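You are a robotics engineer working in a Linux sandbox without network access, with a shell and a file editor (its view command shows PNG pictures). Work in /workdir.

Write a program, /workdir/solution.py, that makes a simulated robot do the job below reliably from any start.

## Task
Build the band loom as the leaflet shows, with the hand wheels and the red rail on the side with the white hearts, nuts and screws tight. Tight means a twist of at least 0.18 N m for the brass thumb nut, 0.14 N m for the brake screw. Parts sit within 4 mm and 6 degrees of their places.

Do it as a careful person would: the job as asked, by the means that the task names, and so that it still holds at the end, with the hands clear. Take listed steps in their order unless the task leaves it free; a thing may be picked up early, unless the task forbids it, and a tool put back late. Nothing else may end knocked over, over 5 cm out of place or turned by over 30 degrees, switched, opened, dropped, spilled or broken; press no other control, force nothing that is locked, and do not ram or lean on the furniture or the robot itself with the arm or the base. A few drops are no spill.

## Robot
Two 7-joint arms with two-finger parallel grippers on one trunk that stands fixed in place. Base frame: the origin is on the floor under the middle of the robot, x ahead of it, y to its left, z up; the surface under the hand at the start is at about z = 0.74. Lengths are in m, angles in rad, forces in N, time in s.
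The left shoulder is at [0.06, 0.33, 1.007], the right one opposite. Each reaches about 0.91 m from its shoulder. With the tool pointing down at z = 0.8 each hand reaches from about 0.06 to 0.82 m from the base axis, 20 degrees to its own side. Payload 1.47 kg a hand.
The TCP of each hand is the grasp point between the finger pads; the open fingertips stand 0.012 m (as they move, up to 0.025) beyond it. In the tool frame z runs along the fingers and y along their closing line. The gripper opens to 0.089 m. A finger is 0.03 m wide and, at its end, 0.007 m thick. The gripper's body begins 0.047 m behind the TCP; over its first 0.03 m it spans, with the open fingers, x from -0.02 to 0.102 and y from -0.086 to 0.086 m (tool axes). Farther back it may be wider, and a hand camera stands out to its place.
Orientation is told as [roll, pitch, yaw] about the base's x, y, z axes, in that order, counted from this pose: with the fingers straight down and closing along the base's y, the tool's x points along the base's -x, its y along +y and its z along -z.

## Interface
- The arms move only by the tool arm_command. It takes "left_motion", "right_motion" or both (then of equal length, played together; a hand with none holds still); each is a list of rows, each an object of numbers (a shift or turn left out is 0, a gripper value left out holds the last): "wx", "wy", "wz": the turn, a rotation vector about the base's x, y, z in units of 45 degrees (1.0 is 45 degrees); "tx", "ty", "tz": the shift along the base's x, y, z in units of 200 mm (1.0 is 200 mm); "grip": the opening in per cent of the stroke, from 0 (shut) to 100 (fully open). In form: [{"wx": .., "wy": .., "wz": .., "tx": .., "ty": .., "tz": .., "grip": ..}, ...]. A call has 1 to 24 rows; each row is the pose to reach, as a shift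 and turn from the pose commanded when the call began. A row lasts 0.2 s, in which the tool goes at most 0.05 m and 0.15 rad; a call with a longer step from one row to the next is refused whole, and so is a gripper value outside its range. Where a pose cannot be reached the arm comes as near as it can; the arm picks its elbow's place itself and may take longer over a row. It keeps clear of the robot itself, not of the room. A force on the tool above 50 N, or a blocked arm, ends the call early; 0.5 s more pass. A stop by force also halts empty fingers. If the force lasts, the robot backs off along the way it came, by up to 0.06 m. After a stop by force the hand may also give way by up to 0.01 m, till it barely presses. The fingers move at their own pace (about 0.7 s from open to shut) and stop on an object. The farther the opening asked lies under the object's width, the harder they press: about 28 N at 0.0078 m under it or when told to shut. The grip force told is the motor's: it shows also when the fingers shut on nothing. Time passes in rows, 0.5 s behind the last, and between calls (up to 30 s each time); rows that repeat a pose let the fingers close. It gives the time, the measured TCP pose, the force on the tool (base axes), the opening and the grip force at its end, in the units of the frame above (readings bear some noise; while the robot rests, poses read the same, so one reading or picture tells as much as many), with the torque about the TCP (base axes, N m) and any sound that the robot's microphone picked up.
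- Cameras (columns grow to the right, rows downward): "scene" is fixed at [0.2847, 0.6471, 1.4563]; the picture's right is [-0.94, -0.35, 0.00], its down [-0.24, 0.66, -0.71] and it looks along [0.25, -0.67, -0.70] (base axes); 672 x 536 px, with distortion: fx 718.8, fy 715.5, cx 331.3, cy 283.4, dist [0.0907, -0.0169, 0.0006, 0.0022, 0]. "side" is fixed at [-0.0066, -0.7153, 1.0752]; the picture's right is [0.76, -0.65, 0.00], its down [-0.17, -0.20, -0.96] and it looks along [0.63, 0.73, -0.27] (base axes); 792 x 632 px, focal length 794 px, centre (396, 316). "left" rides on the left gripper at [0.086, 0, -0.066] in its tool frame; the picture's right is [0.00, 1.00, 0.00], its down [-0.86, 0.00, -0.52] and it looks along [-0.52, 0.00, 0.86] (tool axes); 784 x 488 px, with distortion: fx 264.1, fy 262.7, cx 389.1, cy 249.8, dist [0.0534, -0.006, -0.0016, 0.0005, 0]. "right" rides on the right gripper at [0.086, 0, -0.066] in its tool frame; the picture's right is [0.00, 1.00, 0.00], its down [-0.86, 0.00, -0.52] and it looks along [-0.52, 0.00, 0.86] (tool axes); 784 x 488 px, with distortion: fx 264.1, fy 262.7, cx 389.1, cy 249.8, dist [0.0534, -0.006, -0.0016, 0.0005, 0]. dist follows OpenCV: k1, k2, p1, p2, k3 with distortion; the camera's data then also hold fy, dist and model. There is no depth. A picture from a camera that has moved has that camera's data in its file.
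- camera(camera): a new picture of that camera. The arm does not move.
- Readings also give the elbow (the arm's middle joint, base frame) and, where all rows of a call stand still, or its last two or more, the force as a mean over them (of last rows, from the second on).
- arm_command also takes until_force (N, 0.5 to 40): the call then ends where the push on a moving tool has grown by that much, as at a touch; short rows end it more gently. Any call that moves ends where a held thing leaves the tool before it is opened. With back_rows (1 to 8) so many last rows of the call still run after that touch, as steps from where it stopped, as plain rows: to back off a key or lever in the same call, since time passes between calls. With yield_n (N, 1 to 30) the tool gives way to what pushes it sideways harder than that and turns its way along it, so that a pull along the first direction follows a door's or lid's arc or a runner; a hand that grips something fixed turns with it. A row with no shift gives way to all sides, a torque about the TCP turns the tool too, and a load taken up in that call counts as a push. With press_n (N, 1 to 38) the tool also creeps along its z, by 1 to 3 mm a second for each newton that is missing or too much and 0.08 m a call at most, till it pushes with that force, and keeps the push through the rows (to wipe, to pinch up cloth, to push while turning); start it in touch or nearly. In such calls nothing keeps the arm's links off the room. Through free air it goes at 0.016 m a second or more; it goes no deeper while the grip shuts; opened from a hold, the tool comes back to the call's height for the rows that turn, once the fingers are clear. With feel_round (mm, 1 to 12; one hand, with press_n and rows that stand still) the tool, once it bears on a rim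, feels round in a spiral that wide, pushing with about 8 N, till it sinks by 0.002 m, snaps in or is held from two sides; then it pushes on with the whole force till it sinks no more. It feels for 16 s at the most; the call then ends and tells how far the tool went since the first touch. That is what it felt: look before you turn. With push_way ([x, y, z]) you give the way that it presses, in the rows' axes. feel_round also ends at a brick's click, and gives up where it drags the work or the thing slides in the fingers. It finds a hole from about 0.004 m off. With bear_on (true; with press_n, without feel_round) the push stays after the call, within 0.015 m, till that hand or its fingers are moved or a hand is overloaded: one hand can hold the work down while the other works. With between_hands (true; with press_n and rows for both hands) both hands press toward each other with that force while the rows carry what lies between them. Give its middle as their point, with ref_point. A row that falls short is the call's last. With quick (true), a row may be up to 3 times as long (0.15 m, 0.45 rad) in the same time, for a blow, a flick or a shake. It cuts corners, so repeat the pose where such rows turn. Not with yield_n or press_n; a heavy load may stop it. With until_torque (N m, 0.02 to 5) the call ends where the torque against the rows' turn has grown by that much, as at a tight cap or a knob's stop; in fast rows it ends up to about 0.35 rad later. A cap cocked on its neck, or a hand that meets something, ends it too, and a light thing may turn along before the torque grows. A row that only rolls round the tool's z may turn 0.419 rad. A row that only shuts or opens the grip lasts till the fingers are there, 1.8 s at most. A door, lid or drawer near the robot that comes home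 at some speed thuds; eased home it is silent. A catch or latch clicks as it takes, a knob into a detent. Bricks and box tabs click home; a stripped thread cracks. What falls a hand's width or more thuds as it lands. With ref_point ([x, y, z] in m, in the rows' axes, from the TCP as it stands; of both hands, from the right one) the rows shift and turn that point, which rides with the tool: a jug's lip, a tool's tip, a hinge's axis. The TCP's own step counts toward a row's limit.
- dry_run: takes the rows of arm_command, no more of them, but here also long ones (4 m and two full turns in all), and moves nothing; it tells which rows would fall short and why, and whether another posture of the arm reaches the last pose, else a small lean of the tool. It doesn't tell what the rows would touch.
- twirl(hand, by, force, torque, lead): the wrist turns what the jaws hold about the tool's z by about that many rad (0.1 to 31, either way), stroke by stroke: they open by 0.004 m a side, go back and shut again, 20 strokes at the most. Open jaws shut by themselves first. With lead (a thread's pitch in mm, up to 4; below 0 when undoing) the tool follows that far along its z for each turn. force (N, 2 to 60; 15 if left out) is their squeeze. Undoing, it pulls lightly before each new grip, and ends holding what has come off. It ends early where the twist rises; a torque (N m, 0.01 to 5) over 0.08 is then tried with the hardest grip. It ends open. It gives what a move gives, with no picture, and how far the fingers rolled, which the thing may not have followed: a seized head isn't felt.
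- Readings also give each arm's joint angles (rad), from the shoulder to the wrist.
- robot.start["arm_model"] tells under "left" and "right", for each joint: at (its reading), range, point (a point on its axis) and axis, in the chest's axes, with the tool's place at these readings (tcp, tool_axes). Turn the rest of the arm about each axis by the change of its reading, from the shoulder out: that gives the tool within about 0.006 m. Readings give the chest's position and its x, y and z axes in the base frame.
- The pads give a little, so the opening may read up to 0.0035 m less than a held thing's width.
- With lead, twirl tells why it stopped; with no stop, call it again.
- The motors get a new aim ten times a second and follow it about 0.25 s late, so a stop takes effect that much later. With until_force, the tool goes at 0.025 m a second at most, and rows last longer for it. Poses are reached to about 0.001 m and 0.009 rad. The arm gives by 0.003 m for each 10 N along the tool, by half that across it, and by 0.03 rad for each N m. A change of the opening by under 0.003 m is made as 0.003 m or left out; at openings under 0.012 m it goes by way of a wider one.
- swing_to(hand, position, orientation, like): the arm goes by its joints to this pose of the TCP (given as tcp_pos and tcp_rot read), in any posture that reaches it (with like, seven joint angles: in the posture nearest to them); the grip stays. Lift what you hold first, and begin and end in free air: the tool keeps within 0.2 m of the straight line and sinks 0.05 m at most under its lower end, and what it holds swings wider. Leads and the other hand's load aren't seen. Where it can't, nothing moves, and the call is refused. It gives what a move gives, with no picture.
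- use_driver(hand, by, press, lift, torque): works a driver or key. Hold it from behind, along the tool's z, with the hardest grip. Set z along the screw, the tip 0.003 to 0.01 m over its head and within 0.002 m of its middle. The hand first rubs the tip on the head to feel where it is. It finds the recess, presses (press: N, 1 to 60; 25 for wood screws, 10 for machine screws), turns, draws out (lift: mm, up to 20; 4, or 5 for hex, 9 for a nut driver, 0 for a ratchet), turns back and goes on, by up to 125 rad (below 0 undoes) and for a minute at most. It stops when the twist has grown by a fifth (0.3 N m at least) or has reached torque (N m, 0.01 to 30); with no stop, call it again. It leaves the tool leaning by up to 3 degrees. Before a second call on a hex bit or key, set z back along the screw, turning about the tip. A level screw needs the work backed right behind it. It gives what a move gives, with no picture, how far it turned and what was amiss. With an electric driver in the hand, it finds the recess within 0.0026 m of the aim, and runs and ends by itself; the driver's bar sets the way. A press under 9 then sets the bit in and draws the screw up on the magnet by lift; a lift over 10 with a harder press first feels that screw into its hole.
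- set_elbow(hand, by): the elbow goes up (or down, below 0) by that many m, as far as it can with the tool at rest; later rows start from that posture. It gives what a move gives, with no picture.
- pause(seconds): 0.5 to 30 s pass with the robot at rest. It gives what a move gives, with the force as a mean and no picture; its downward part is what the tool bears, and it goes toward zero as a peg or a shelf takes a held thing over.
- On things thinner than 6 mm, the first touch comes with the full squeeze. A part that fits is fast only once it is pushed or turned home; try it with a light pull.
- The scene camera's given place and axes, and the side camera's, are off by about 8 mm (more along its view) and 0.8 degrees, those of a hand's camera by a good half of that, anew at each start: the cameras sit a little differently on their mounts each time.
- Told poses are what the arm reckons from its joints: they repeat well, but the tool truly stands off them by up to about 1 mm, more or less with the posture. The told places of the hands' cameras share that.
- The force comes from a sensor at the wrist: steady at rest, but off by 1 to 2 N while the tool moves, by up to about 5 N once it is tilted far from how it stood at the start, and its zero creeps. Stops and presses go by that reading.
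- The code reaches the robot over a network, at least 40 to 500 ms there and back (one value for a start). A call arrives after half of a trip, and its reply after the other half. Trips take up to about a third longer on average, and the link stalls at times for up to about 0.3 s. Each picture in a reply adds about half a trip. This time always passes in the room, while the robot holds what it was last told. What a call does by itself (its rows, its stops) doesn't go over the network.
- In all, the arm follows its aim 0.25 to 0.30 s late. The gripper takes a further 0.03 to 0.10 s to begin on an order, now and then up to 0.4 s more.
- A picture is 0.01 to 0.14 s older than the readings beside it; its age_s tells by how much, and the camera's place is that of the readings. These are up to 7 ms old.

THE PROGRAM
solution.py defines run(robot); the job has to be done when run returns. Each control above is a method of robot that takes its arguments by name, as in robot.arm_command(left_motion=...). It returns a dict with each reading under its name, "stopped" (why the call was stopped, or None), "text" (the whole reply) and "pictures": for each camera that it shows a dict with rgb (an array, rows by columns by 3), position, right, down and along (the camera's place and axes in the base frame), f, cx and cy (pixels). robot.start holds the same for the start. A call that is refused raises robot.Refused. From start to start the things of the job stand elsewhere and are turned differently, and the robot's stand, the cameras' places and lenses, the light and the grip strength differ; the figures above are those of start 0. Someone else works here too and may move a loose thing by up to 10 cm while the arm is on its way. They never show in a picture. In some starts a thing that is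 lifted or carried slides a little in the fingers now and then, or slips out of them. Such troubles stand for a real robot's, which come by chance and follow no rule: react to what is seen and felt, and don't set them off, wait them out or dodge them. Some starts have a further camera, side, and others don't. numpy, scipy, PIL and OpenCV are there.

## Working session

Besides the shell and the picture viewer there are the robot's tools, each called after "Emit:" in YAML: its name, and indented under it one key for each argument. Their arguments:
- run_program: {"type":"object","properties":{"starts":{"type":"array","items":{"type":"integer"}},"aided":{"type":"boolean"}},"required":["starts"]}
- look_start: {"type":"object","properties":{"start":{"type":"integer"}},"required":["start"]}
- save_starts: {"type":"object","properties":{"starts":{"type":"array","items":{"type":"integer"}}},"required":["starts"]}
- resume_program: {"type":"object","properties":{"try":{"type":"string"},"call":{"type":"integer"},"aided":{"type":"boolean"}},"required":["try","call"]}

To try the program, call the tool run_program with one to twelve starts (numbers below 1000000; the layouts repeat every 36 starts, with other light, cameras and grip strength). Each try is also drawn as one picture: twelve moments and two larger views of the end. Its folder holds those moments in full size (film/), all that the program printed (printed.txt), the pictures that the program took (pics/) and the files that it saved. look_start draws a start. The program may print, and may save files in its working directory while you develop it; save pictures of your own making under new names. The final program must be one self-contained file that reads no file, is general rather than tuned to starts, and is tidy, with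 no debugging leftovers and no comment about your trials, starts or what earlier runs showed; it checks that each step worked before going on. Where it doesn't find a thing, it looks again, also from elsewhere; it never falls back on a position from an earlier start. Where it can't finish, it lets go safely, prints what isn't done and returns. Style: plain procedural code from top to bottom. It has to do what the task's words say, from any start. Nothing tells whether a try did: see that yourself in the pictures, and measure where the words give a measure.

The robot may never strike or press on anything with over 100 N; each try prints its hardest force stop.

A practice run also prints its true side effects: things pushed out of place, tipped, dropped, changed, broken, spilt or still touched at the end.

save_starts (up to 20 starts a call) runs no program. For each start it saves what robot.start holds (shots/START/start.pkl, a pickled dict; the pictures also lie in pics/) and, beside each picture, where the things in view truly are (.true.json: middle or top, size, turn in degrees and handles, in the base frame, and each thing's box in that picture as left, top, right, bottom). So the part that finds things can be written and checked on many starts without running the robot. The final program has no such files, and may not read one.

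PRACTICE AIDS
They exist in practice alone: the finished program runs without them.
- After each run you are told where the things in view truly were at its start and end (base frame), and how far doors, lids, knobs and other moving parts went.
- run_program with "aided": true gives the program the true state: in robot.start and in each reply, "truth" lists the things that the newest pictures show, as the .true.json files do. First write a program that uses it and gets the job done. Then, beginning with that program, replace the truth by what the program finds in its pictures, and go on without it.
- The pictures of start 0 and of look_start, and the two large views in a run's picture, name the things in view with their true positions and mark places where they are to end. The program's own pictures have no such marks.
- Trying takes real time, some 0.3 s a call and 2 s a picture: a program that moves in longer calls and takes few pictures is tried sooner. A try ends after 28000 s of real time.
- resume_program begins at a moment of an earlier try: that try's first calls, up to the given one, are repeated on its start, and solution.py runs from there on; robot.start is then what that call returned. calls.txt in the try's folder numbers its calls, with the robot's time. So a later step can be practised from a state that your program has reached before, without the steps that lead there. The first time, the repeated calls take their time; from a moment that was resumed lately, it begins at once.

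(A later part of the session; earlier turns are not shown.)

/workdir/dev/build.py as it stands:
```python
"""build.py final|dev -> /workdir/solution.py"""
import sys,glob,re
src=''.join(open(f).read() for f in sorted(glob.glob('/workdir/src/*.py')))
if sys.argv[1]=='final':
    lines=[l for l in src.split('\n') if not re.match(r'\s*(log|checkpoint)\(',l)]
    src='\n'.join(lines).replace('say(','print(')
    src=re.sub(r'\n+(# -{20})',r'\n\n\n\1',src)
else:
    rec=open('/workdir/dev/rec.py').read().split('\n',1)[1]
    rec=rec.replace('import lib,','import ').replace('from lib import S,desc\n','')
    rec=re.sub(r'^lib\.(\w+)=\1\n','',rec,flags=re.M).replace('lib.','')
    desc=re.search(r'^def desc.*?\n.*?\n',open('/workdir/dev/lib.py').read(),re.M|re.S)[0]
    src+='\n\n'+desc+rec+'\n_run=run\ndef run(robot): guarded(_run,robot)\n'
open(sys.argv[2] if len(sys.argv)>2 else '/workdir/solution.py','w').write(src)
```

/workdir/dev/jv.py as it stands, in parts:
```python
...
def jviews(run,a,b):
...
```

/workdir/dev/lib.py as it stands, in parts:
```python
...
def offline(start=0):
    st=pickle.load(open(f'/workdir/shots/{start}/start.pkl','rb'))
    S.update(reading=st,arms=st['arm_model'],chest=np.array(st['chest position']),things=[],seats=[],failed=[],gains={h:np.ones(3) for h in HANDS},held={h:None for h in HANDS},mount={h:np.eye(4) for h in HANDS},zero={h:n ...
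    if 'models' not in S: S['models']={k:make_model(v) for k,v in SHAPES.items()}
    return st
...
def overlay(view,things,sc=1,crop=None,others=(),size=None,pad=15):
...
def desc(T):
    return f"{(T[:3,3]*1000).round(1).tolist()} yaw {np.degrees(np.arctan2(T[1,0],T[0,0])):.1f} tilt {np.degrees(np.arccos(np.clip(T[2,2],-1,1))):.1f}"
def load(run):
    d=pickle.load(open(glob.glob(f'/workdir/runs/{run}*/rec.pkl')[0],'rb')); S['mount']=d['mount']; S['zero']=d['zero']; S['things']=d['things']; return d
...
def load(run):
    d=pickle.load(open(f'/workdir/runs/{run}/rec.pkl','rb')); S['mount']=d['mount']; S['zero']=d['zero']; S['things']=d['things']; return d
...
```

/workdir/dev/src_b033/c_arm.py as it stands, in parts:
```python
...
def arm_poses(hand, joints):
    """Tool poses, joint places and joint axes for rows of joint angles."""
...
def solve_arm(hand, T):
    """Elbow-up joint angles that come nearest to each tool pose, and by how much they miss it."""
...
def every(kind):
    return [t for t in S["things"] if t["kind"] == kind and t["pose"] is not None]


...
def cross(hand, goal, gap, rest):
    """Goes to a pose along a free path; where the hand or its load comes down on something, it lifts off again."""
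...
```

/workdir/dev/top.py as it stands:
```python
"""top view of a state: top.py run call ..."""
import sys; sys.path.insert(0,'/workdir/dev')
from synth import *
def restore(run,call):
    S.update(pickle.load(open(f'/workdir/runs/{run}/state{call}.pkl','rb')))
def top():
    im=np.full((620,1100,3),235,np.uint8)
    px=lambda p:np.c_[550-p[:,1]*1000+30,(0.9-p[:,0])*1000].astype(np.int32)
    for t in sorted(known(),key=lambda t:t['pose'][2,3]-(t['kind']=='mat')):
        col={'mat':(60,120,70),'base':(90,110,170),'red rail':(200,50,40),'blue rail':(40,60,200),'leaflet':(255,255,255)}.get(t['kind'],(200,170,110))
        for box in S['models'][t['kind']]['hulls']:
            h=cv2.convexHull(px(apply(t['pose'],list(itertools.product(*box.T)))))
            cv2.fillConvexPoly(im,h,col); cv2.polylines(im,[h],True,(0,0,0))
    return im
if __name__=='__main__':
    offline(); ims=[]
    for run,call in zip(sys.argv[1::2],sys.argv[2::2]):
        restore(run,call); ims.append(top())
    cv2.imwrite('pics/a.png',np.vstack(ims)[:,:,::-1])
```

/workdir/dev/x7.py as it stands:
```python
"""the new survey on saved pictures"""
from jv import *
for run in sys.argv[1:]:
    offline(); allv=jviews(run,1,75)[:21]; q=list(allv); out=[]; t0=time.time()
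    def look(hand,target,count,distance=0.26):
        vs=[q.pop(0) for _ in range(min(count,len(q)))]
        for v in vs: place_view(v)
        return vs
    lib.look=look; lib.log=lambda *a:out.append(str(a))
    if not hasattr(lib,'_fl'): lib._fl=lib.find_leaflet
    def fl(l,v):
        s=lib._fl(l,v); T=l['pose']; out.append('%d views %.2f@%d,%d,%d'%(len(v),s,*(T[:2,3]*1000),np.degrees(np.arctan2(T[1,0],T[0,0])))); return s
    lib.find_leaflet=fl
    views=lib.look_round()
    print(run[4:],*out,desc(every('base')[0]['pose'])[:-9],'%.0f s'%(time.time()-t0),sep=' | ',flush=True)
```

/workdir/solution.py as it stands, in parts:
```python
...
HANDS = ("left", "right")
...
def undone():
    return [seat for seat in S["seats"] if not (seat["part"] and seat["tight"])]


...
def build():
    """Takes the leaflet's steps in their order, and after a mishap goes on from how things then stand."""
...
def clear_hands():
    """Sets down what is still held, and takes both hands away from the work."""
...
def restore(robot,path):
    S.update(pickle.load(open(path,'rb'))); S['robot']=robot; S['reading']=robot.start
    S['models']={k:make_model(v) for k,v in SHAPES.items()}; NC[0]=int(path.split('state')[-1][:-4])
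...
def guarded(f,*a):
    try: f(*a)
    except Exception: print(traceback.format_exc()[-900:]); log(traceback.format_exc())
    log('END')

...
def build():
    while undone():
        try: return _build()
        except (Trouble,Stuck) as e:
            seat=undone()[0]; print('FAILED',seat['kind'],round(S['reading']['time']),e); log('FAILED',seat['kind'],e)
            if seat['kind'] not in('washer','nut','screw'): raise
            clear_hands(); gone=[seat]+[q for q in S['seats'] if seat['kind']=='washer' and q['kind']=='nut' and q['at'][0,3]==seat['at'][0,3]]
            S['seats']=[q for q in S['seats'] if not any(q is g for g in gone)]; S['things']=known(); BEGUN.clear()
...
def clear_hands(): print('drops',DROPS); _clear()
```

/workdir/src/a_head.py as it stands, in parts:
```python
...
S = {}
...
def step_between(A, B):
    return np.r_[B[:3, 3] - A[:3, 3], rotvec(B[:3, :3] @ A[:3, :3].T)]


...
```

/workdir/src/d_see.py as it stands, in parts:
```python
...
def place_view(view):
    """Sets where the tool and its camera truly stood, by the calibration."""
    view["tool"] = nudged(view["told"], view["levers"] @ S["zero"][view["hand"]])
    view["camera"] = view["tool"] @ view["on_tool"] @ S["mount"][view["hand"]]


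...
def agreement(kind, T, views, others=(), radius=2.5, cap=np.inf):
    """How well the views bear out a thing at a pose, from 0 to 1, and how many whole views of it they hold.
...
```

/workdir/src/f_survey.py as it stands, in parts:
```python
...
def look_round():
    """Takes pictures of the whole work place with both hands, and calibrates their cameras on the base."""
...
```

```bash
cd /workdir/dev; export OMP_NUM_THREADS=1; (python3 z9.py 0 > /tmp/o1.txt 2>&1; python3 x7.py 031_start2045 031_start2046 031_start3001 >> /tmp/o1.txt 2>&1) & (python3 z9.py 1 > /tmp/o2.txt 2>&1;  python3 x7.py 031_start2048 031_start3008 031_start3015 >> /tmp/o2.txt 2>&1); wait; cat /tmp/o1.txt /tmp/o2.txt | cut -c1-170
```

```text
4000_188 grooved post | d=0.6 [475.9, 257.1, 782.6] yaw 126.3 tilt 0.0 m=0.82 | true ([0.476, 0.257, 0.782], 127.0, 0) 2s
4000_713 heddle | d=0.4 [508.7, -360.1, 770.9] yaw -117.3 tilt 89.6 m=0.66 | true ([0.509, -0.36, 0.771], 120.0, 90) 12s
4003_335 red rail | d=1.1 [518.7, 27.5, 836.6] yaw 93.6 tilt 178.5 m=0.55 | true ([0.518, 0.028, 0.836], 94.0, 179) 11s
4009_1331 heddle | d=0.7 [410.0, 79.4, 816.6] yaw 89.8 tilt 0.0 m=0.62 | true ([0.41, 0.08, 0.817], -90.0, 0) 3s
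4009_297 washer | d=0.8 [336.2, 126.5, 839.5] yaw 1.4 tilt 0.0 m=0.71 | true ([0.336, 0.127, 0.84], -162.0, 0) 10s
4012_211 grooved post | d=1.3 [585.7, 118.1, 777.1] yaw -41.6 tilt 68.4 m=0.77 | true ([0.587, 0.118, 0.777], -41.0, 68) 2s
4012_531 screw | d=None [553.2, -163.3, 785.4] yaw -97.8 tilt 90.0 m=0.54 | true None 19s
4015_133 notched post | d=0.6 [758.5, 476.3, 774.1] yaw -86.4 tilt 0.0 m=0.71 | true ([0.759, 0.476, 0.774], 93.0, 0) 7s
4018_123 notched post | d=1.2 [771.9, 21.8, 749.0] yaw 85.8 tilt 90.0 m=0.76 | true ([0.772, 0.023, 0.749], 86.0, 90) 2s
4018_253 cloth beam | d=7.2 [571.0, -143.4, 766.3] yaw -13.8 tilt 92.2 m=0.59 | true ([0.564, -0.143, 0.765], 90.0, 88) 3s
4018_370 blue rail | d=1.4 [667.8, 28.1, 758.0] yaw -88.8 tilt 90.0 m=0.58 | true ([0.668, 0.029, 0.757], -89.0, 90) 5s
4018_678 heddle | d=1.5 [607.8, -354.8, 796.2] yaw 89.9 tilt 0.0 m=0.60 | true ([0.609, -0.354, 0.796], -90.0, 0) 2s
4018_711 heddle | d=0.8 [594.8, -217.7, 773.8] yaw -176.3 tilt 107.0 m=0.58 | true ([0.595, -0.217, 0.774], 7.0, 106) 8s
4021_332 washer | d=0.9 [596.3, 200.8, 751.8] yaw -114.3 tilt 180.0 m=0.77 | true ([0.596, 0.2, 0.752], -128.0, 0) 1s
4021_760 nut | d=0.9 [453.9, 161.9, 755.0] yaw 119.6 tilt 0.0 m=0.61 | true ([0.454, 0.161, 0.755], 141.0, 0) 1s
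4021_847 screw | d=1.7 [537.4, -327.2, 757.7] yaw -8.2 tilt 61.8 m=0.65 | true ([0.536, -0.328, 0.757], -65.0, 61) 3s
4024_237 red rail | d=1.1 [412.9, -39.8, 756.9] yaw -87.5 tilt 179.1 m=0.66 | true ([0.414, -0.04, 0.757], 92.0, 180) 3s
4024_487 screw | d=None [398.7, 132.1, 761.1] yaw -124.4 tilt 90.0 m=0.58 | true None 3s
4024_63 notched post | d=0.8 [767.3, 101.0, 749.4] yaw 176.4 tilt 90.0 m=0.68 | true ([0.768, 0.101, 0.749], -3.0, 90) 2s
4031_406 washer | d=1.0 [516.1, 171.6, 751.6] yaw 3.6 tilt 180.0 m=0.81 | true ([0.517, 0.172, 0.752], 39.0, 0) 1s
4031_601 heddle | d=1.5 [503.8, -34.4, 834.8] yaw 91.0 tilt 50.4 m=0.68 | true ([0.505, -0.034, 0.834], -89.0, 51) 27s
start2045 | 3 views 0.72@809,18,1 | 21 views 0.82@809,19,1 | ('hearts', np.float64(246.0), np.float64(110.0)) | [559.6, -19.2, 772.0] yaw 0.0 | 18 s
Traceback (most recent call last):
  File "/workdir/dev/x7.py", line 14, in <module>
    views=lib.look_round()
  File "/workdir/src/f_survey.py", line 124, in look_round
    raise Trouble("the cameras could not be calibrated")
lib.Trouble: the cameras could not be calibrated
4000_336 nut | BAD d=760.2 [491.2, -89.8, 785.7] yaw 90.6 tilt 133.0 m=0.61 | true ([0.103, 0.049, 0.147], 76.0, 180) 14s
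4000_730 heddle | d=1.1 [472.5, -289.6, 752.3] yaw 100.8 tilt 87.7 m=0.64 | true ([0.473, -0.289, 0.753], -79.0, 88) 7s
4009_1315 heddle | d=0.8 [462.6, -304.2, 804.5] yaw 89.8 tilt 11.5 m=0.65 | true ([0.462, -0.304, 0.804], -90.0, 11) 3s
4009_150 grooved post | d=0.2 [416.1, 86.8, 788.0] yaw 80.9 tilt 90.0 m=0.80 | true ([0.416, 0.087, 0.788], -10.0, 90) 2s
4009_878 screw | d=None [343.7, -16.3, 849.5] yaw 68.2 tilt 90.0 m=0.65 | true None 16s
4012_355 red rail | d=0.5 [468.5, -79.1, 757.0] yaw -89.6 tilt 0.0 m=0.78 | true ([0.469, -0.079, 0.757], -90.0, 0) 5s
4012_732 heddle | d=1.0 [652.8, -378.4, 775.7] yaw 178.7 tilt 90.4 m=0.64 | true ([0.653, -0.379, 0.775], -180.0, 90) 5s
4015_291 blue rail | d=0.6 [592.1, 63.6, 802.1] yaw 171.8 tilt 23.6 m=0.71 | true ([0.592, 0.063, 0.802], 172.0, 24) 11s
4018_212 warp beam | d=8.1 [564.0, 104.2, 791.9] yaw -87.8 tilt 90.0 m=0.70 | true ([0.556, 0.105, 0.792], -88.0, 90) 3s
4018_286 red rail | d=1.1 [416.8, 3.9, 757.1] yaw -98.6 tilt 180.0 m=0.69 | true ([0.417, 0.005, 0.757], -99.0, 180) 3s
4018_626 screw | d=1.5 [411.2, 81.9, 764.9] yaw -175.0 tilt 180.0 m=0.72 | true ([0.411, 0.083, 0.764], -135.0, 180) 3s
4018_694 heddle | d=1.8 [638.1, -218.8, 782.0] yaw -89.6 tilt 42.7 m=0.64 | true ([0.638, -0.217, 0.782], -90.0, 43) 8s
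4021_257 cloth beam | d=7.3 [561.3, -129.9, 809.9] yaw 89.3 tilt 90.0 m=0.68 | true ([0.554, -0.13, 0.81], -91.0, 90) 6s
4021_426 washer | d=0.6 [489.2, -4.5, 840.2] yaw 1.4 tilt 180.0 m=0.63 | true ([0.489, -0.005, 0.84], -129.0, 0) 14s
4021_780 nut | d=1.7 [534.9, 62.8, 784.0] yaw 169.2 tilt 90.0 m=0.43 | true ([0.536, 0.062, 0.785], -12.0, 90) 5s
4021_908 heddle | d=1.6 [560.1, -18.0, 845.9] yaw 101.6 tilt 45.1 m=0.66 | true ([0.561, -0.019, 0.845], -79.0, 45) 48s
4024_440 screw | d=None [462.2, -306.0, 761.0] yaw 70.9 tilt 90.0 m=0.56 | true None 4s
4024_559 heddle | d=1.3 [594.8, -195.9, 769.2] yaw -79.1 tilt 69.9 m=0.68 | true ([0.595, -0.196, 0.768], -80.0, 71) 16s
4027_147 grooved post | d=0.4 [512.1, -61.8, 879.3] yaw 105.6 tilt 26.7 m=0.71 | true ([0.512, -0.062, 0.879], 106.0, 27) 2s
4031_577 heddle | d=1.1 [568.3, -167.0, 791.4] yaw -90.2 tilt 19.9 m=0.53 | true ([0.568, -0.166, 0.791], -90.0, 19) 6s
start2048 | 3 views 0.55@818,-65,-7 | 21 views 0.59@816,-69,-3 | ('hearts', np.float64(233.0), np.float64(99.0)) | [559.7, 30.4, 772.0] yaw -0.1 | 16 s
start3008 | 3 views 0.78@792,60,7 | 21 views 0.82@792,59,7 | ('hearts', np.float64(249.0), np.float64(104.5)) | [559.5, 130.4, 772.0] yaw 0.0 | 19 s
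start3015 | 3 views 0.79@661,23,-2 | 21 views 0.77@661,23,-3 | ('hearts', np.float64(253.0), np.float64(105.0)) | [460.6, 79.3, 772.0] yaw -0.0 | 21 s
```

```bash
cd /workdir; for r in 4018:825 4024:654 4012:891 4000:1054 4027:0; do s=${r%:*}; c=${r#*:}; grep -n "^ *$c\b" runs/033_start$s/calls.txt | cut -c1-120; grep "#$c " runs/033_start$s/log.txt | cut -c1-100; done; head -5 runs/033_start4018/calls.txt; ls dev
```

```text
825:825 1990.3 s camera
[3220 1990] #825 picture 214 right
654:654 1453.2 s camera
[2647 1453] #654 picture 168 right
891:891 1972.1 s camera
[3373 1972] #891 picture 234 right
1054:1054 2365.8 s camera
[4617 2366] #1054 picture 306 left
1 1.2 s arm_command
2 2.2 s arm_command
3 6.2 s swing_to
4 10.0 s swing_to
5 13.9 s arm_command
__pycache__
b1.py
build.py
c1.py
c2.py
c3.py
c4.py
cal012.pkl
col.py
dims.py
drop.py
e1.py
ed.py
ends.py
ev.py
ev2.py
ev3.py
evall.sh
ex.py
final_b027.py
final_b028.py
final_b028_check.py
final_b031.py
fl.sh
h1.py
h1.sh
h2.py
he0r.npy
he9l.npy
jv.py
l1.py
lib.py
m1.py
m2.py
m3.py
m4.py
m5.py
m6.py
meas.py
mem.py
o1.txt
o2.txt
p1.py
p2.py
p3.py
par.sh
pv.py
r1.py
rec.py
recal.py
res.py
res.sh
s1.py
s2.py
s3.py
s4.py
s5.py
s6.py
src_012
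src_b025
src_b027
src_b028
src_b031
src_b033
stress.py
synth.py
t1.py
t10.py
t11.py
t2.py
t3.py
t4.py
t5.py
t6.py
t7.py
t8.py
t9.py
th0.pkl
tight.py
top.py
tr.sh
truth.py
undef.py
v1.py
v2.py
v3.py
v4.py
v5.py
v6.py
viz.py
w1.py
w2.py
w3.py
w4.py
w5.py
w6.py
w7.py
w8.py
w9.py
whole.py
wo.py
x1.py
x2.py
x3.py
x4.py
x5.py
x6.py
x7.py
y1.py
y2.py
y3.py
z1.py
z10.py
z11.py
z12.py
z2.py
z3.py
z4.py
z5.py
z6.py
z7.py
z8.py
z9.py
```

```bash
cd /workdir/dev; export OMP_NUM_THREADS=1; ls ../runs/031_start2046/pics | grep png | head -30 | tr '\n' ' '; cat ../runs/031_start2046/printed.txt; cat res.py; cat res.sh; cat > /tmp/x7b.py <<'E'
import sys; sys.path.insert(0,'/workdir/dev')
from jv import *
run=sys.argv[1]
offline(); allv=jviews(run,1,75)[:21]; q=list(allv)
def look(hand,target,count,distance=0.26):
    vs=[q.pop(0) for _ in range(min(count,len(q)))]
    for v in vs: place_view(v)
    return vs
lib.look=look
_c=lib.calibrated
def c(v):
    r=_c(v); print(len(v),r,desc(every('base')[0]['pose']),[round(agreement('base',every('base')[0]['pose'],[x])[0],2) for x in v]); return r
lib.calibrated=c
lib.look_round()
E
python3 /tmp/x7b.py 031_start2046
```

```text
000_left.png 000_right.png 000_scene.png 000_side.png 008_left.png 010_left.png 013_left.png 016_left.png 018_left.png 021_left.png 023_left.png 026_left.png 028_left.png 031_left.png 033_left.png 036_left.png 038_left.png 042_right.png 045_right.png 049_right.png 052_right.png 054_right.png 057_right.png 059_right.png 062_right.png 065_right.png 067_right.png 071_right.png 075_left.png 082_left.png Trying again: the screw does not show where it was
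The loom is built.
import sys; sys.path.insert(0,'/workdir/dev')
import lib,rec
from lib import *
def main(robot):
    rec.restore(robot,'STATE')
    for t in known():
        if t['kind']=='grooved post' and loose([t]): tell_foot(t)
    S['seats']=S['seats'][:UPTO]
    try: build()
    except Trouble as e: print('gave up',e)
    clear_hands(); print('undone',[s['kind'] for s in undone()])
def run(robot): rec.guarded(main,robot)
#!/bin/bash
# res.sh run call upto
sed "s#STATE#/workdir/runs/$1/state$2.pkl#; s#UPTO#$3#" /workdir/dev/res.py > /workdir/solution.py
3 0.839262709744552 [457.7, 81.1, 772.0] yaw -0.5 tilt 0.0 [np.float64(0.87), np.float64(0.81), np.float64(0.83)]
21 0.5425389554621685 [458.3, 79.9, 772.0] yaw -0.0 tilt 0.0 [np.float64(0.82), np.float64(0.78), np.float64(0.66), np.float64(0.79), np.float64(0.84), np.float64(0.77), np.float64(0.77), np.float64(0.9), np.float64(0.86), np.float64(0.82), np.float64(0.93), np.float64(0.82), np.float64(0.9), np.float64(0.17), np.float64(0.44), np.float64(0.56), np.float64(0.69), np.float64(0.62), np.float64(0.86), np.float64(0.63), np.float64(0.69)]Traceback (most recent call last):
  File "/tmp/x7b.py", line 14, in <module>
    lib.look_round()
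    ~~~~~~~~~~~~~~^^
  File "/workdir/src/f_survey.py", line 124, in look_round
    raise Trouble("the cameras could not be calibrated")
lib.Trouble: the cameras could not be calibrated
```

```bash
cd /workdir/dev; export OMP_NUM_THREADS=1; cat ../runs/031_start2046/pics/042_right.json | head -c 600; echo; cat > /tmp/x7c.py <<'E'
import sys; sys.path.insert(0,'/workdir/dev')
from jv import *
run=sys.argv[1]
offline(); allv=jviews(run,1,75)[:21]; q=list(allv)
if len(sys.argv)>2:
  for v in allv:
    j=solve_arm(v['hand'],v['told'][None])[0]; _,places,axes=arm_poses(v['hand'],j); v['levers']=np.c_[np.cross(axes[0],v['told'][:3,3]-places[0]),axes[0]].T
def look(hand,target,count,distance=0.26):
    vs=[q.pop(0) for _ in range(min(count,len(q)))]
    for v in vs: place_view(v)
    return vs
lib.look=look
_c=lib.calibrate
def c(v,r):
    _c(v,r); print(len(v),round(r[0]),desc(every('base')[0]['pose'])[:30],[float(round(agreement('base',every('base')[0]['pose'],[x])[0],2)) for x in v][-8:],(step_between(np.eye(4),S['mount']['right'])*1000).round(1),(S['zero']['right']*1000).round(1))
lib.calibrate=c
try: lib.look_round()
except Trouble as e: print(e)
b=every('base')[0]
tiles=[overlay(v,[b],crop=b,size=560) for v in allv[13:17]]; tiles=[cv2.copyMakeBorder(im,0,560-im.shape[0],0,560-im.shape[1],0) for im in tiles]
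cv2.imwrite('/workdir/pics/a.png',np.vstack([np.hstack(tiles[:2]),np.hstack(tiles[2:])])[...,::-1])
E
python3 /tmp/x7c.py 031_start2046 1; python3 /tmp/x7c.py 031_start2046
```

```text
{"position": [0.5255, 0.1183, 1.0149], "right": [0.8456, -0.5103, -0.1569], "down": [-0.3641, -0.7661, 0.5298], "along": [-0.3905, -0.3908, -0.8336], "f": 264.1, "cx": 389.1, "cy": 249.8, "fy": 262.7, "dist": [0.0534, -0.006, -0.0016, 0.0005, 0], "model": "radial", "age_s": 0.044}
3 20 [457.8, 81.1, 772.0] yaw -0.5  [0.88, 0.81, 0.84] [0. 0. 0. 0. 0. 0.] [0. 0. 0. 0. 0. 0. 0.]
21 20 [458.9, 79.9, 772.0] yaw -0.0  [0.81, 0.82, 0.84, 0.8, 0.69, 0.88, 0.71, 0.82] [ -4.4   4.8 -17.1  -2.6   2.9 -10.9] [ 0.8 -0.2  0.7  0.1  0.2  0.3 -0.4]
3 20 [457.7, 81.1, 772.0] yaw -0.5  [0.87, 0.81, 0.83] [0. 0. 0. 0. 0. 0.] [0. 0. 0. 0. 0. 0. 0.]
21 20 [458.3, 79.9, 772.0] yaw -0.0  [0.19, 0.45, 0.57, 0.68, 0.61, 0.88, 0.63, 0.71] [ -2.7   5.8 -17.2  -1.3   0.6 -12.4] [0. 0. 0. 0. 0. 0. 0.]
21 28 [458.3, 79.9, 772.0] yaw -0.0  [0.2, 0.46, 0.58, 0.67, 0.62, 0.89, 0.63, 0.71] [ -2.8   5.8 -17.2  -1.4   0.7 -12.4] [0. 0. 0. 0. 0. 0. 0.]
21 14 [458.3, 79.9, 772.0] yaw -0.0  [0.17, 0.44, 0.56, 0.69, 0.62, 0.86, 0.63, 0.69] [ -2.6   5.9 -17.3  -1.3   0.5 -12.3] [0. 0. 0. 0. 0. 0. 0.]
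the cameras could not be calibrated
```

View /workdir/pics/a.png

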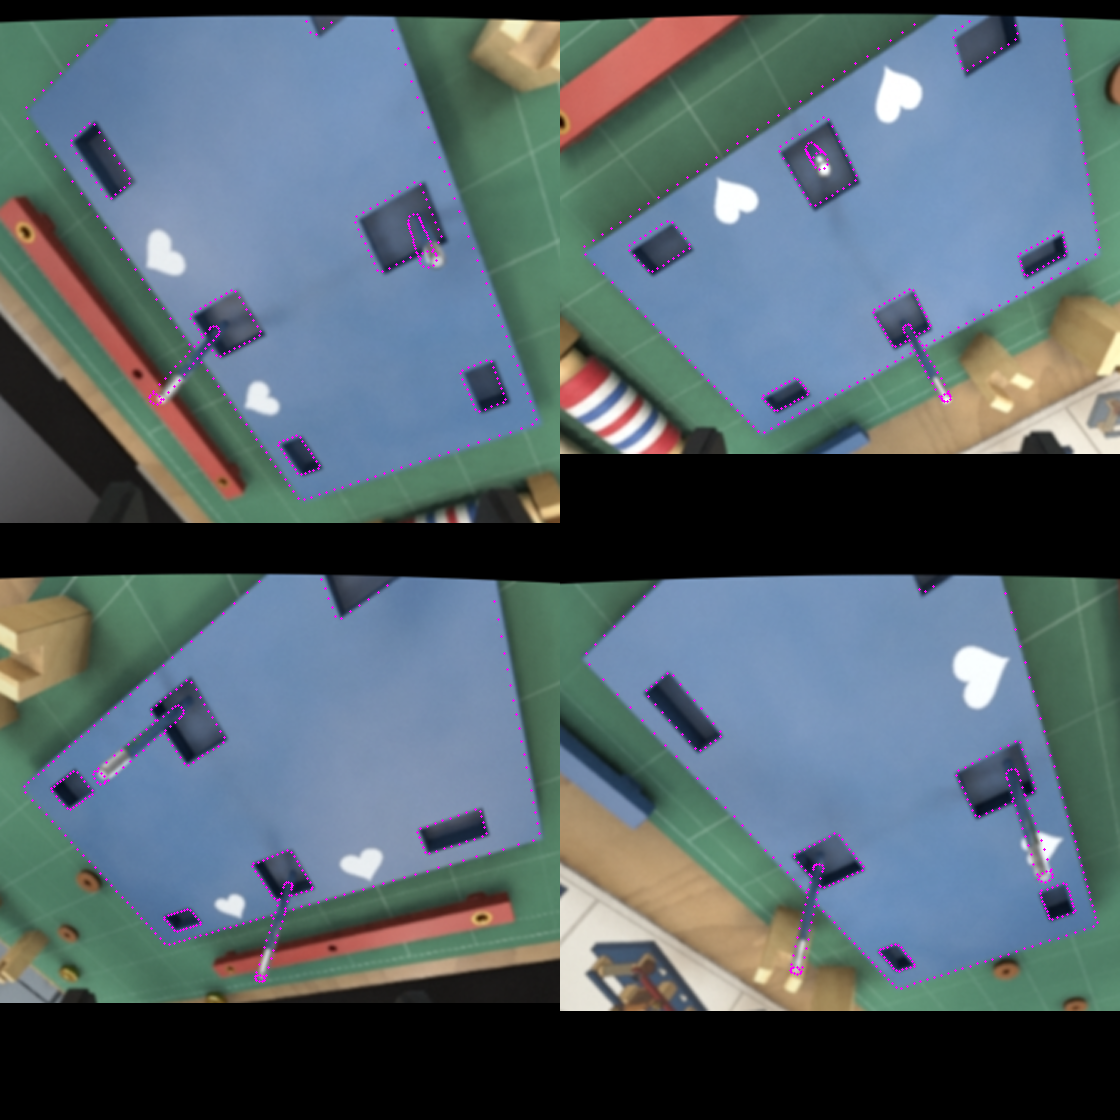

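```bash
cd /workdir; cat > dev/resume.py <<'E'

# practice harness: go on from a saved state
import glob
def resumed(robot):
    t=robot.start['time']
    for f in glob.glob('/workdir/runs/03[3-9]_start*/state*.pkl'):
        n=int(f.split('state')[-1][:-4])
        if (f.split('/')[-2],n) in CASES and abs(pickle.load(open(f,'rb'))['reading']['time']-t)<5:
            restore(robot,f); break
    S.setdefault('gains',dict.fromkeys(HANDS,np.ones(3))); S['failed']=[]
    for seat in S['seats']: seat['mishaps']=0
    for t in S['things']: t['doubts']=0
    try: build()
    except Trouble as e: print('gave up',e)
    clear_hands(); print('undone',[s['kind'] for s in undone()],S['reading']['time'])
CASES=[('033_start4024',654),('033_start4018',825),('033_start4012',891),('033_start4000',1054)]
def run(robot): guarded(resumed if robot.start['time']>5 else _run,robot)
E
python3 dev/build.py dev; cat dev/resume.py >> solution.py; python3 -c "import ast;ast.parse(open('solution.py').read())"
```

```text
(no output)
```

Emit:
resume_program:
  try: "033_start4024"
  call: 654
  aided: true

```text
start 4024: the program ran to its end; ended at 1940 s after 192 calls; force stops 0; side effects: none; picture: runs/034_start4024/film.png
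truly, at the start (base frame, m): notched post middle [0.602, 0.154, 0.782], turned -180.0 degrees; notched post middle [0.548, 0.348, 0.782], turned -100.0 degrees; notched post middle [0.735, 0.112, 0.774], turned -108.0 degrees; notched post middle [0.677, 0.37, 0.782], turned -109.0 degrees; grooved post middle [0.622, 0.351, 0.782], turned 169.0 degrees; wooden washer middle [0.411, 0.144, 0.752], turned 28.0 degrees; grooved post middle [0.771, 0.311, 0.774], turned -174.0 degrees; wooden washer middle [0.519, 0.252, 0.752], turned -132.0 degrees; warp beam middle [0.562, -0.245, 0.77], turned -90.0 degrees; cloth beam middle [0.562, -0.315, 0.77], turned -90.0 degrees; brake rail middle [0.431, -0.101, 0.757], turned 86.0 degrees; plain rail middle [0.692, -0.02, 0.757], turned -90.0 degrees; rigid heddle middle [0.61, -0.405, 0.796], turned -90.0 degrees; brass thumb nut middle [0.381, 0.302, 0.755], turned -79.0 degrees; brass thumb nut middle [0.376, 0.075, 0.755], turned 65.0 degrees; brake screw middle [0.528, -0.381, 0.761], turned 35.0 degrees
truly, at the end (base frame, m): notched post middle [0.492, -0.129, 0.79], turned 90.0 degrees; notched post middle [0.628, -0.129, 0.79], turned -90.0 degrees; notched post middle [0.492, 0.09, 0.79], turned -90.0 degrees; notched post middle [0.628, 0.091, 0.79], turned -90.0 degrees; grooved post middle [0.619, -0.02, 0.79], turned -90.0 degrees; wooden washer middle [0.491, -0.02, 0.84], turned -61.0 degrees; grooved post middle [0.501, -0.019, 0.79], turned 90.0 degrees; wooden washer middle [0.628, -0.02, 0.84], turned 154.0 degrees; warp beam middle [0.553, 0.091, 0.81], turned -90.0 degrees; cloth beam middle [0.552, -0.129, 0.81], turned -90.0 degrees; brake rail middle [0.491, -0.019, 0.827], turned 89.0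 degrees; plain rail middle [0.628, -0.019, 0.827], turned -90.0 degrees; rigid heddle middle [0.568, -0.22, 0.753], turned -81.0 degrees; brass thumb nut middle [0.628, -0.019, 0.857], turned -103.0 degrees; brass thumb nut middle [0.492, -0.019, 0.857], turned 64.0 degrees; brake screw middle [0.49, -0.129, 0.838], turned -64.0 degrees
gave up no way to grip the heddle was found
undone ['heddle'] 1939.6
```

```bash
cd /workdir; ls runs | grep ^034
```

```text
034_start4024
```

```bash
cd /workdir; grep -v "picture\|round" runs/034_start4024/log.txt | grep "TROUBLE\|found again\|until_force\|press_n\|PLAN\|pick\|in hand\|placed" | cut -c1-200 | head -90
```

```text
[1665 1453] TROUBLE no way to grip the heddle was found
[1680 1464] found again heddle [594.8, -195.7, 768.6] yaw -78.9 tilt 70.6 0.75 True loose
[1698 1482] #663 arm_c r n=16 {'until_force': 4} p=[650.5, -181.6, 793.4] r=[0, -25, 111] F=[0.4, 0.0, -0.3] gap=0.0 q357=[0.9, -0.3, 1.5] 
[1705 1484] #664 arm_c r n=5 {'until_force': 5} p=[613.2, -197.2, 794.5] r=[0, -25, 111] F=[0.2, 0.0, -0.4] gap=0.0 q357=[0.9, -0.3, 1.5] 
[1709 1487] TROUBLE no way to grip the heddle was found
[1755 1520] found again heddle [559.4, -207.2, 767.6] yaw -89.3 tilt 74.1 0.62 False loose
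[1756 1520] TROUBLE no way to grip the heddle was found
[1779 1543] found again heddle [559.3, -207.4, 767.1] yaw -88.8 tilt 74.4 0.71 True loose
[1797 1563] #690 arm_c r n=16 {'until_force': 4} p=[615.6, -196.9, 792.7] r=[0, -25, 108] F=[0.0, 0.4, -0.3] gap=0.0 q357=[0.6, 0.0, 1.3] 
[1800 1564] #691 arm_c r n=3 {'until_force': 5} p=[609.0, -199.3, 793.3] r=[-1, -25, 108] F=[1.3, 0.7, 0.0] gap=0.0 q357=[0.6, 0.0, 1.3] stopped in row 3 (right hand): touch
[1804 1568] TROUBLE no way to grip the heddle was found
[1821 1581] found again heddle [554.9, -208.5, 766.6] yaw -89.2 tilt 74.4 0.65 False loose
[1822 1581] TROUBLE no way to grip the heddle was found
[1839 1598] found again heddle [554.1, -208.7, 767.2] yaw -92.4 tilt 73.4 0.65 True loose
[1856 1615] #710 arm_c r n=16 {'until_force': 4} p=[610.6, -198.5, 793.1] r=[0, 25, -74] F=[0.1, 0.0, -0.4] gap=0.0 q357=[1.3, -0.9, -1.3] 
[1858 1616] #711 arm_c r n=3 {'until_force': 5} p=[608.7, -199.8, 793.7] r=[0, 25, -73] F=[2.3, 0.6, -0.6] gap=0.0 q357=[1.3, -0.9, -1.3] stopped in row 2 (right hand): touch
[1862 1619] TROUBLE no way to grip the heddle was found
[1880 1632] found again heddle [554.7, -208.7, 766.6] yaw -89.9 tilt 74.1 0.63 True loose
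[1898 1651] #724 arm_c r n=16 {'until_force': 4} p=[618.6, -197.3, 788.9] r=[-25, 0, -164] F=[0.0, 0.1, -0.3] gap=0.0 q357=[0.4, 0.2, -0.4] 
[1901 1652] #725 arm_c r n=3 {'until_force': 5} p=[617.7, -197.9, 789.7] r=[-25, 0, -164] F=[1.6, 0.7, -0.6] gap=0.0 q357=[0.4, 0.2, -0.4] stopped in row 2 (right hand): touch
[1905 1655] TROUBLE no way to grip the heddle was found
[1923 1668] found again heddle [554.6, -208.7, 767.3] yaw -90.3 tilt 74.2 0.6 True loose
[1941 1688] #738 arm_c r n=16 {'until_force': 4} p=[618.7, -198.0, 789.3] r=[25, 0, 16] F=[0.2, 0.0, -0.1] gap=0.0 q357=[0.3, 0.3, 2.7] 
[1944 1689] #739 arm_c r n=3 {'until_force': 5} p=[617.3, -197.9, 791.0] r=[25, -1, 16] F=[1.6, 0.6, -0.3] gap=0.0 q357=[0.3, 0.3, 2.7] stopped in row 2 (right hand): touch
[1948 1692] TROUBLE no way to grip the heddle was found
[1963 1702] found again heddle [554.6, -208.6, 766.2] yaw -89.5 tilt 74.6 0.6 True loose
[1980 1720] #751 arm_c r n=16 {'until_force': 4} p=[625.5, -192.3, 780.5] r=[0, -25, 129] F=[0.5, 0.0, 0.1] gap=0.0 q357=[0.4, 0.0, 1.0] 
[1982 1721] #752 arm_c r n=3 {'until_force': 5} p=[619.3, -199.6, 782.6] r=[0, -25, 129] F=[3.1, 1.0, -0.2] gap=0.0 q357=[0.5, 0.0, 1.0] stopped in row 3 (right hand): touch
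[1986 1724] TROUBLE no way to grip the heddle was found
[2001 1738] found again heddle [554.9, -209.4, 766.7] yaw -82.7 tilt 72.3 0.61 True loose
[2018 1754] #765 arm_c r n=16 {'until_force': 4} p=[625.4, -194.2, 780.8] r=[0, 25, -51] F=[0.5, 0.2, -0.2] gap=0.0 q357=[0.5, 0.0, -2.1] 
[2021 1756] #766 arm_c r n=3 {'until_force': 5} p=[619.6, -199.6, 781.5] r=[0, 25, -51] F=[1.0, 0.1, -0.2] gap=0.0 q357=[0.5, 0.0, -2.1] stopped in row 3 (right hand): touch
[2025 1759] TROUBLE no way to grip the heddle was found
[2042 1769] found again heddle [555.4, -210.8, 766.0] yaw -80.2 tilt 71.8 0.6 True loose
[2051 1781] pick heddle 0.78 [ 0.   0.6  0.4 -6.5  0.2 -0.4] [555.4, -210.2, 766.4] yaw -80.0 tilt 72.1
[2054 1786] #779 arm_c r n=16 {'until_force': 4} p=[546.7, -180.9, 797.6] r=[-2, -3, 106] F=[0.3, 0.0, -0.1] gap=74.7 q357=[0.0, 0.1, 1.5] 
[2062 1789] #781 arm_c r n=3 {'until_force': 7} p=[547.0, -181.0, 827.6] r=[-2, -3, 106] F=[0.5, -0.2, -0.5] gap=68.1 q357=[0.0, 0.1, 1.5] 
[2063 1789] in hand 0.65 [0.6 1.2 0.1 0.5] 0.45 [ 0.8  1.1  0.  12.9] 
[2070 1795] #783 arm_c r n=20 {'until_force': 4} p=[546.9, -180.3, 801.8] r=[-2, -3, 106] F=[0.7, -0.2, -0.5] gap=68.1 q357=[0.0, 0.1, 1.5] 
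[2075 1797] #784 arm_c r n=21 {'until_force': 4} p=[547.0, -181.0, 797.6] r=[-2, -3, 106] F=[0.6, -0.1, 0.3] gap=68.1 q357=[0.0, 0.1, 1.5] stopped in row 9 (right hand): touch
[2079 1798] #785 arm_c r n=20 {'until_force': 4} p=[547.2, -181.1, 797.6] r=[-2, -3, 106] F=[0.6, -0.2, 0.1] gap=68.1 q357=[0.0, 0.1, 1.5] stopped in row 3 (right hand): touch
[2083 1801] TROUBLE no way to grip the heddle was found
[2097 1809] found again heddle [555.8, -210.9, 766.1] yaw -79.5 tilt 71.7 0.74 True loose
[2106 1822] pick heddle 0.78 [-0.2  0.6  0.  -9.2 -7.3 -0.1] [555.6, -210.3, 766.1] yaw -80.4 tilt 72.3
[2110 1827] #798 arm_c r n=16 {'until_force': 4} p=[545.5, -180.8, 796.8] r=[-2, -3, 106] F=[0.4, -0.3, -0.1] gap=74.7 q357=[-0.1, 0.1, 1.5] 
[2119 1830] #800 arm_c r n=3 {'until_force': 7} p=[545.6, -180.6, 827.5] r=[-2, -3, 106] F=[0.6, -0.3, -0.3] gap=68.1 q357=[-0.1, 0.1, 1.5] 
[2120 1830] in hand 0.63 [-0.6  0.8  0.1 -0.5] 0.50 [-0.1  0.3  0.2 17.8] 
[2127 1836] #802 arm_c r n=20 {'until_force': 4} p=[545.9, -181.1, 801.9] r=[-2, -3, 106] F=[0.6, 0.0, -0.4] gap=68.1 q357=[-0.1, 0.1, 1.5] 
[2134 1838] #803 arm_c r n=21 {'until_force': 4} p=[545.9, -180.3, 797.8] r=[-2, -3, 106] F=[0.6, -0.2, -0.1] gap=68.1 q357=[-0.1, 0.1, 1.5] stopped in row 8 (right hand): touch
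[2139 1839] #804 arm_c r n=20 {'until_force': 4} p=[545.8, -180.7, 797.6] r=[-2, -3, 106] F=[0.8, -0.2, 0.2] gap=68.1 q357=[-0.1, 0.1, 1.5] stopped in row 4 (right hand): touch
[2142 1842] TROUBLE no way to grip the heddle was found
[2158 1850] found again heddle [555.4, -210.8, 766.0] yaw -82.1 tilt 72.7 0.7 True loose
[2168 1864] pick heddle 0.78 [-0.   0.3  0.3 -3.6 -0.8  0.9] [555.4, -210.4, 766.3] yaw -82.2 tilt 72.9
[2171 1869] #817 arm_c r n=16 {'until_force': 4} p=[545.2, -180.4, 797.1] r=[-3, -2, 106] F=[0.4, 0.0, 0.1] gap=74.7 q357=[-0.2, 0.2, 1.4] 
[2180 1872] #819 arm_c r n=3 {'until_force': 7} p=[544.8, -180.4, 828.0] r=[-3, -2, 106] F=[0.3, 0.2, -0.5] gap=68.1 q357=[-0.2, 0.2, 1.5] 
[2182 1872] in hand 0.68 [ 0.3 -0.5 -0.   0. ] 0.47 [ 0.6 -0.1  0.  17.2] 
[2193 1878] #821 arm_c r n=20 {'until_force': 4} p=[545.5, -180.5, 802.4] r=[-3, -2, 106] F=[0.8, -0.1, -0.4] gap=68.1 q357=[-0.2, 0.2, 1.4] 
[2200 1880] #822 arm_c r n=21 {'until_force': 4} p=[545.4, -180.4, 797.8] r=[-3, -2, 106] F=[1.3, 0.0, 0.7] gap=68.1 q357=[-0.2, 0.2, 1.4] stopped in row 8 (right hand): touch
[2205 1882] #823 arm_c r n=20 {'until_force': 4} p=[544.8, -180.2, 797.7] r=[-3, -2, 106] F=[2.7, 1.1, 0.2] gap=68.1 q357=[-0.2, 0.2, 1.4] stopped in row 4 (right hand): touch
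[2208 1884] TROUBLE no way to grip the heddle was found
[2223 1892] found again heddle [555.3, -210.2, 766.2] yaw 96.0 tilt 73.2 0.74 True loose
[2243 1915] #835 arm_c r n=16 {'until_force': 4} p=[495.2, -190.3, 797.0] r=[1, -25, 61] F=[0.1, -0.1, 0.0] gap=0.0 q357=[-0.1, 1.0, 1.4] 
[2246 1916] #836 arm_c r n=3 {'until_force': 5} p=[511.7, -199.8, 796.3] r=[0, -25, 62] F=[0.1, 0.0, -0.2] gap=0.0 q357=[-0.2, 1.0, 1.4] 
[2248 1920] TROUBLE no way to grip the heddle was found
[2264 1929] found again heddle [567.3, -219.2, 752.1] yaw -81.2 tilt 87.7 0.63 False loose
[2264 1929] TROUBLE no way to grip the heddle was found
```

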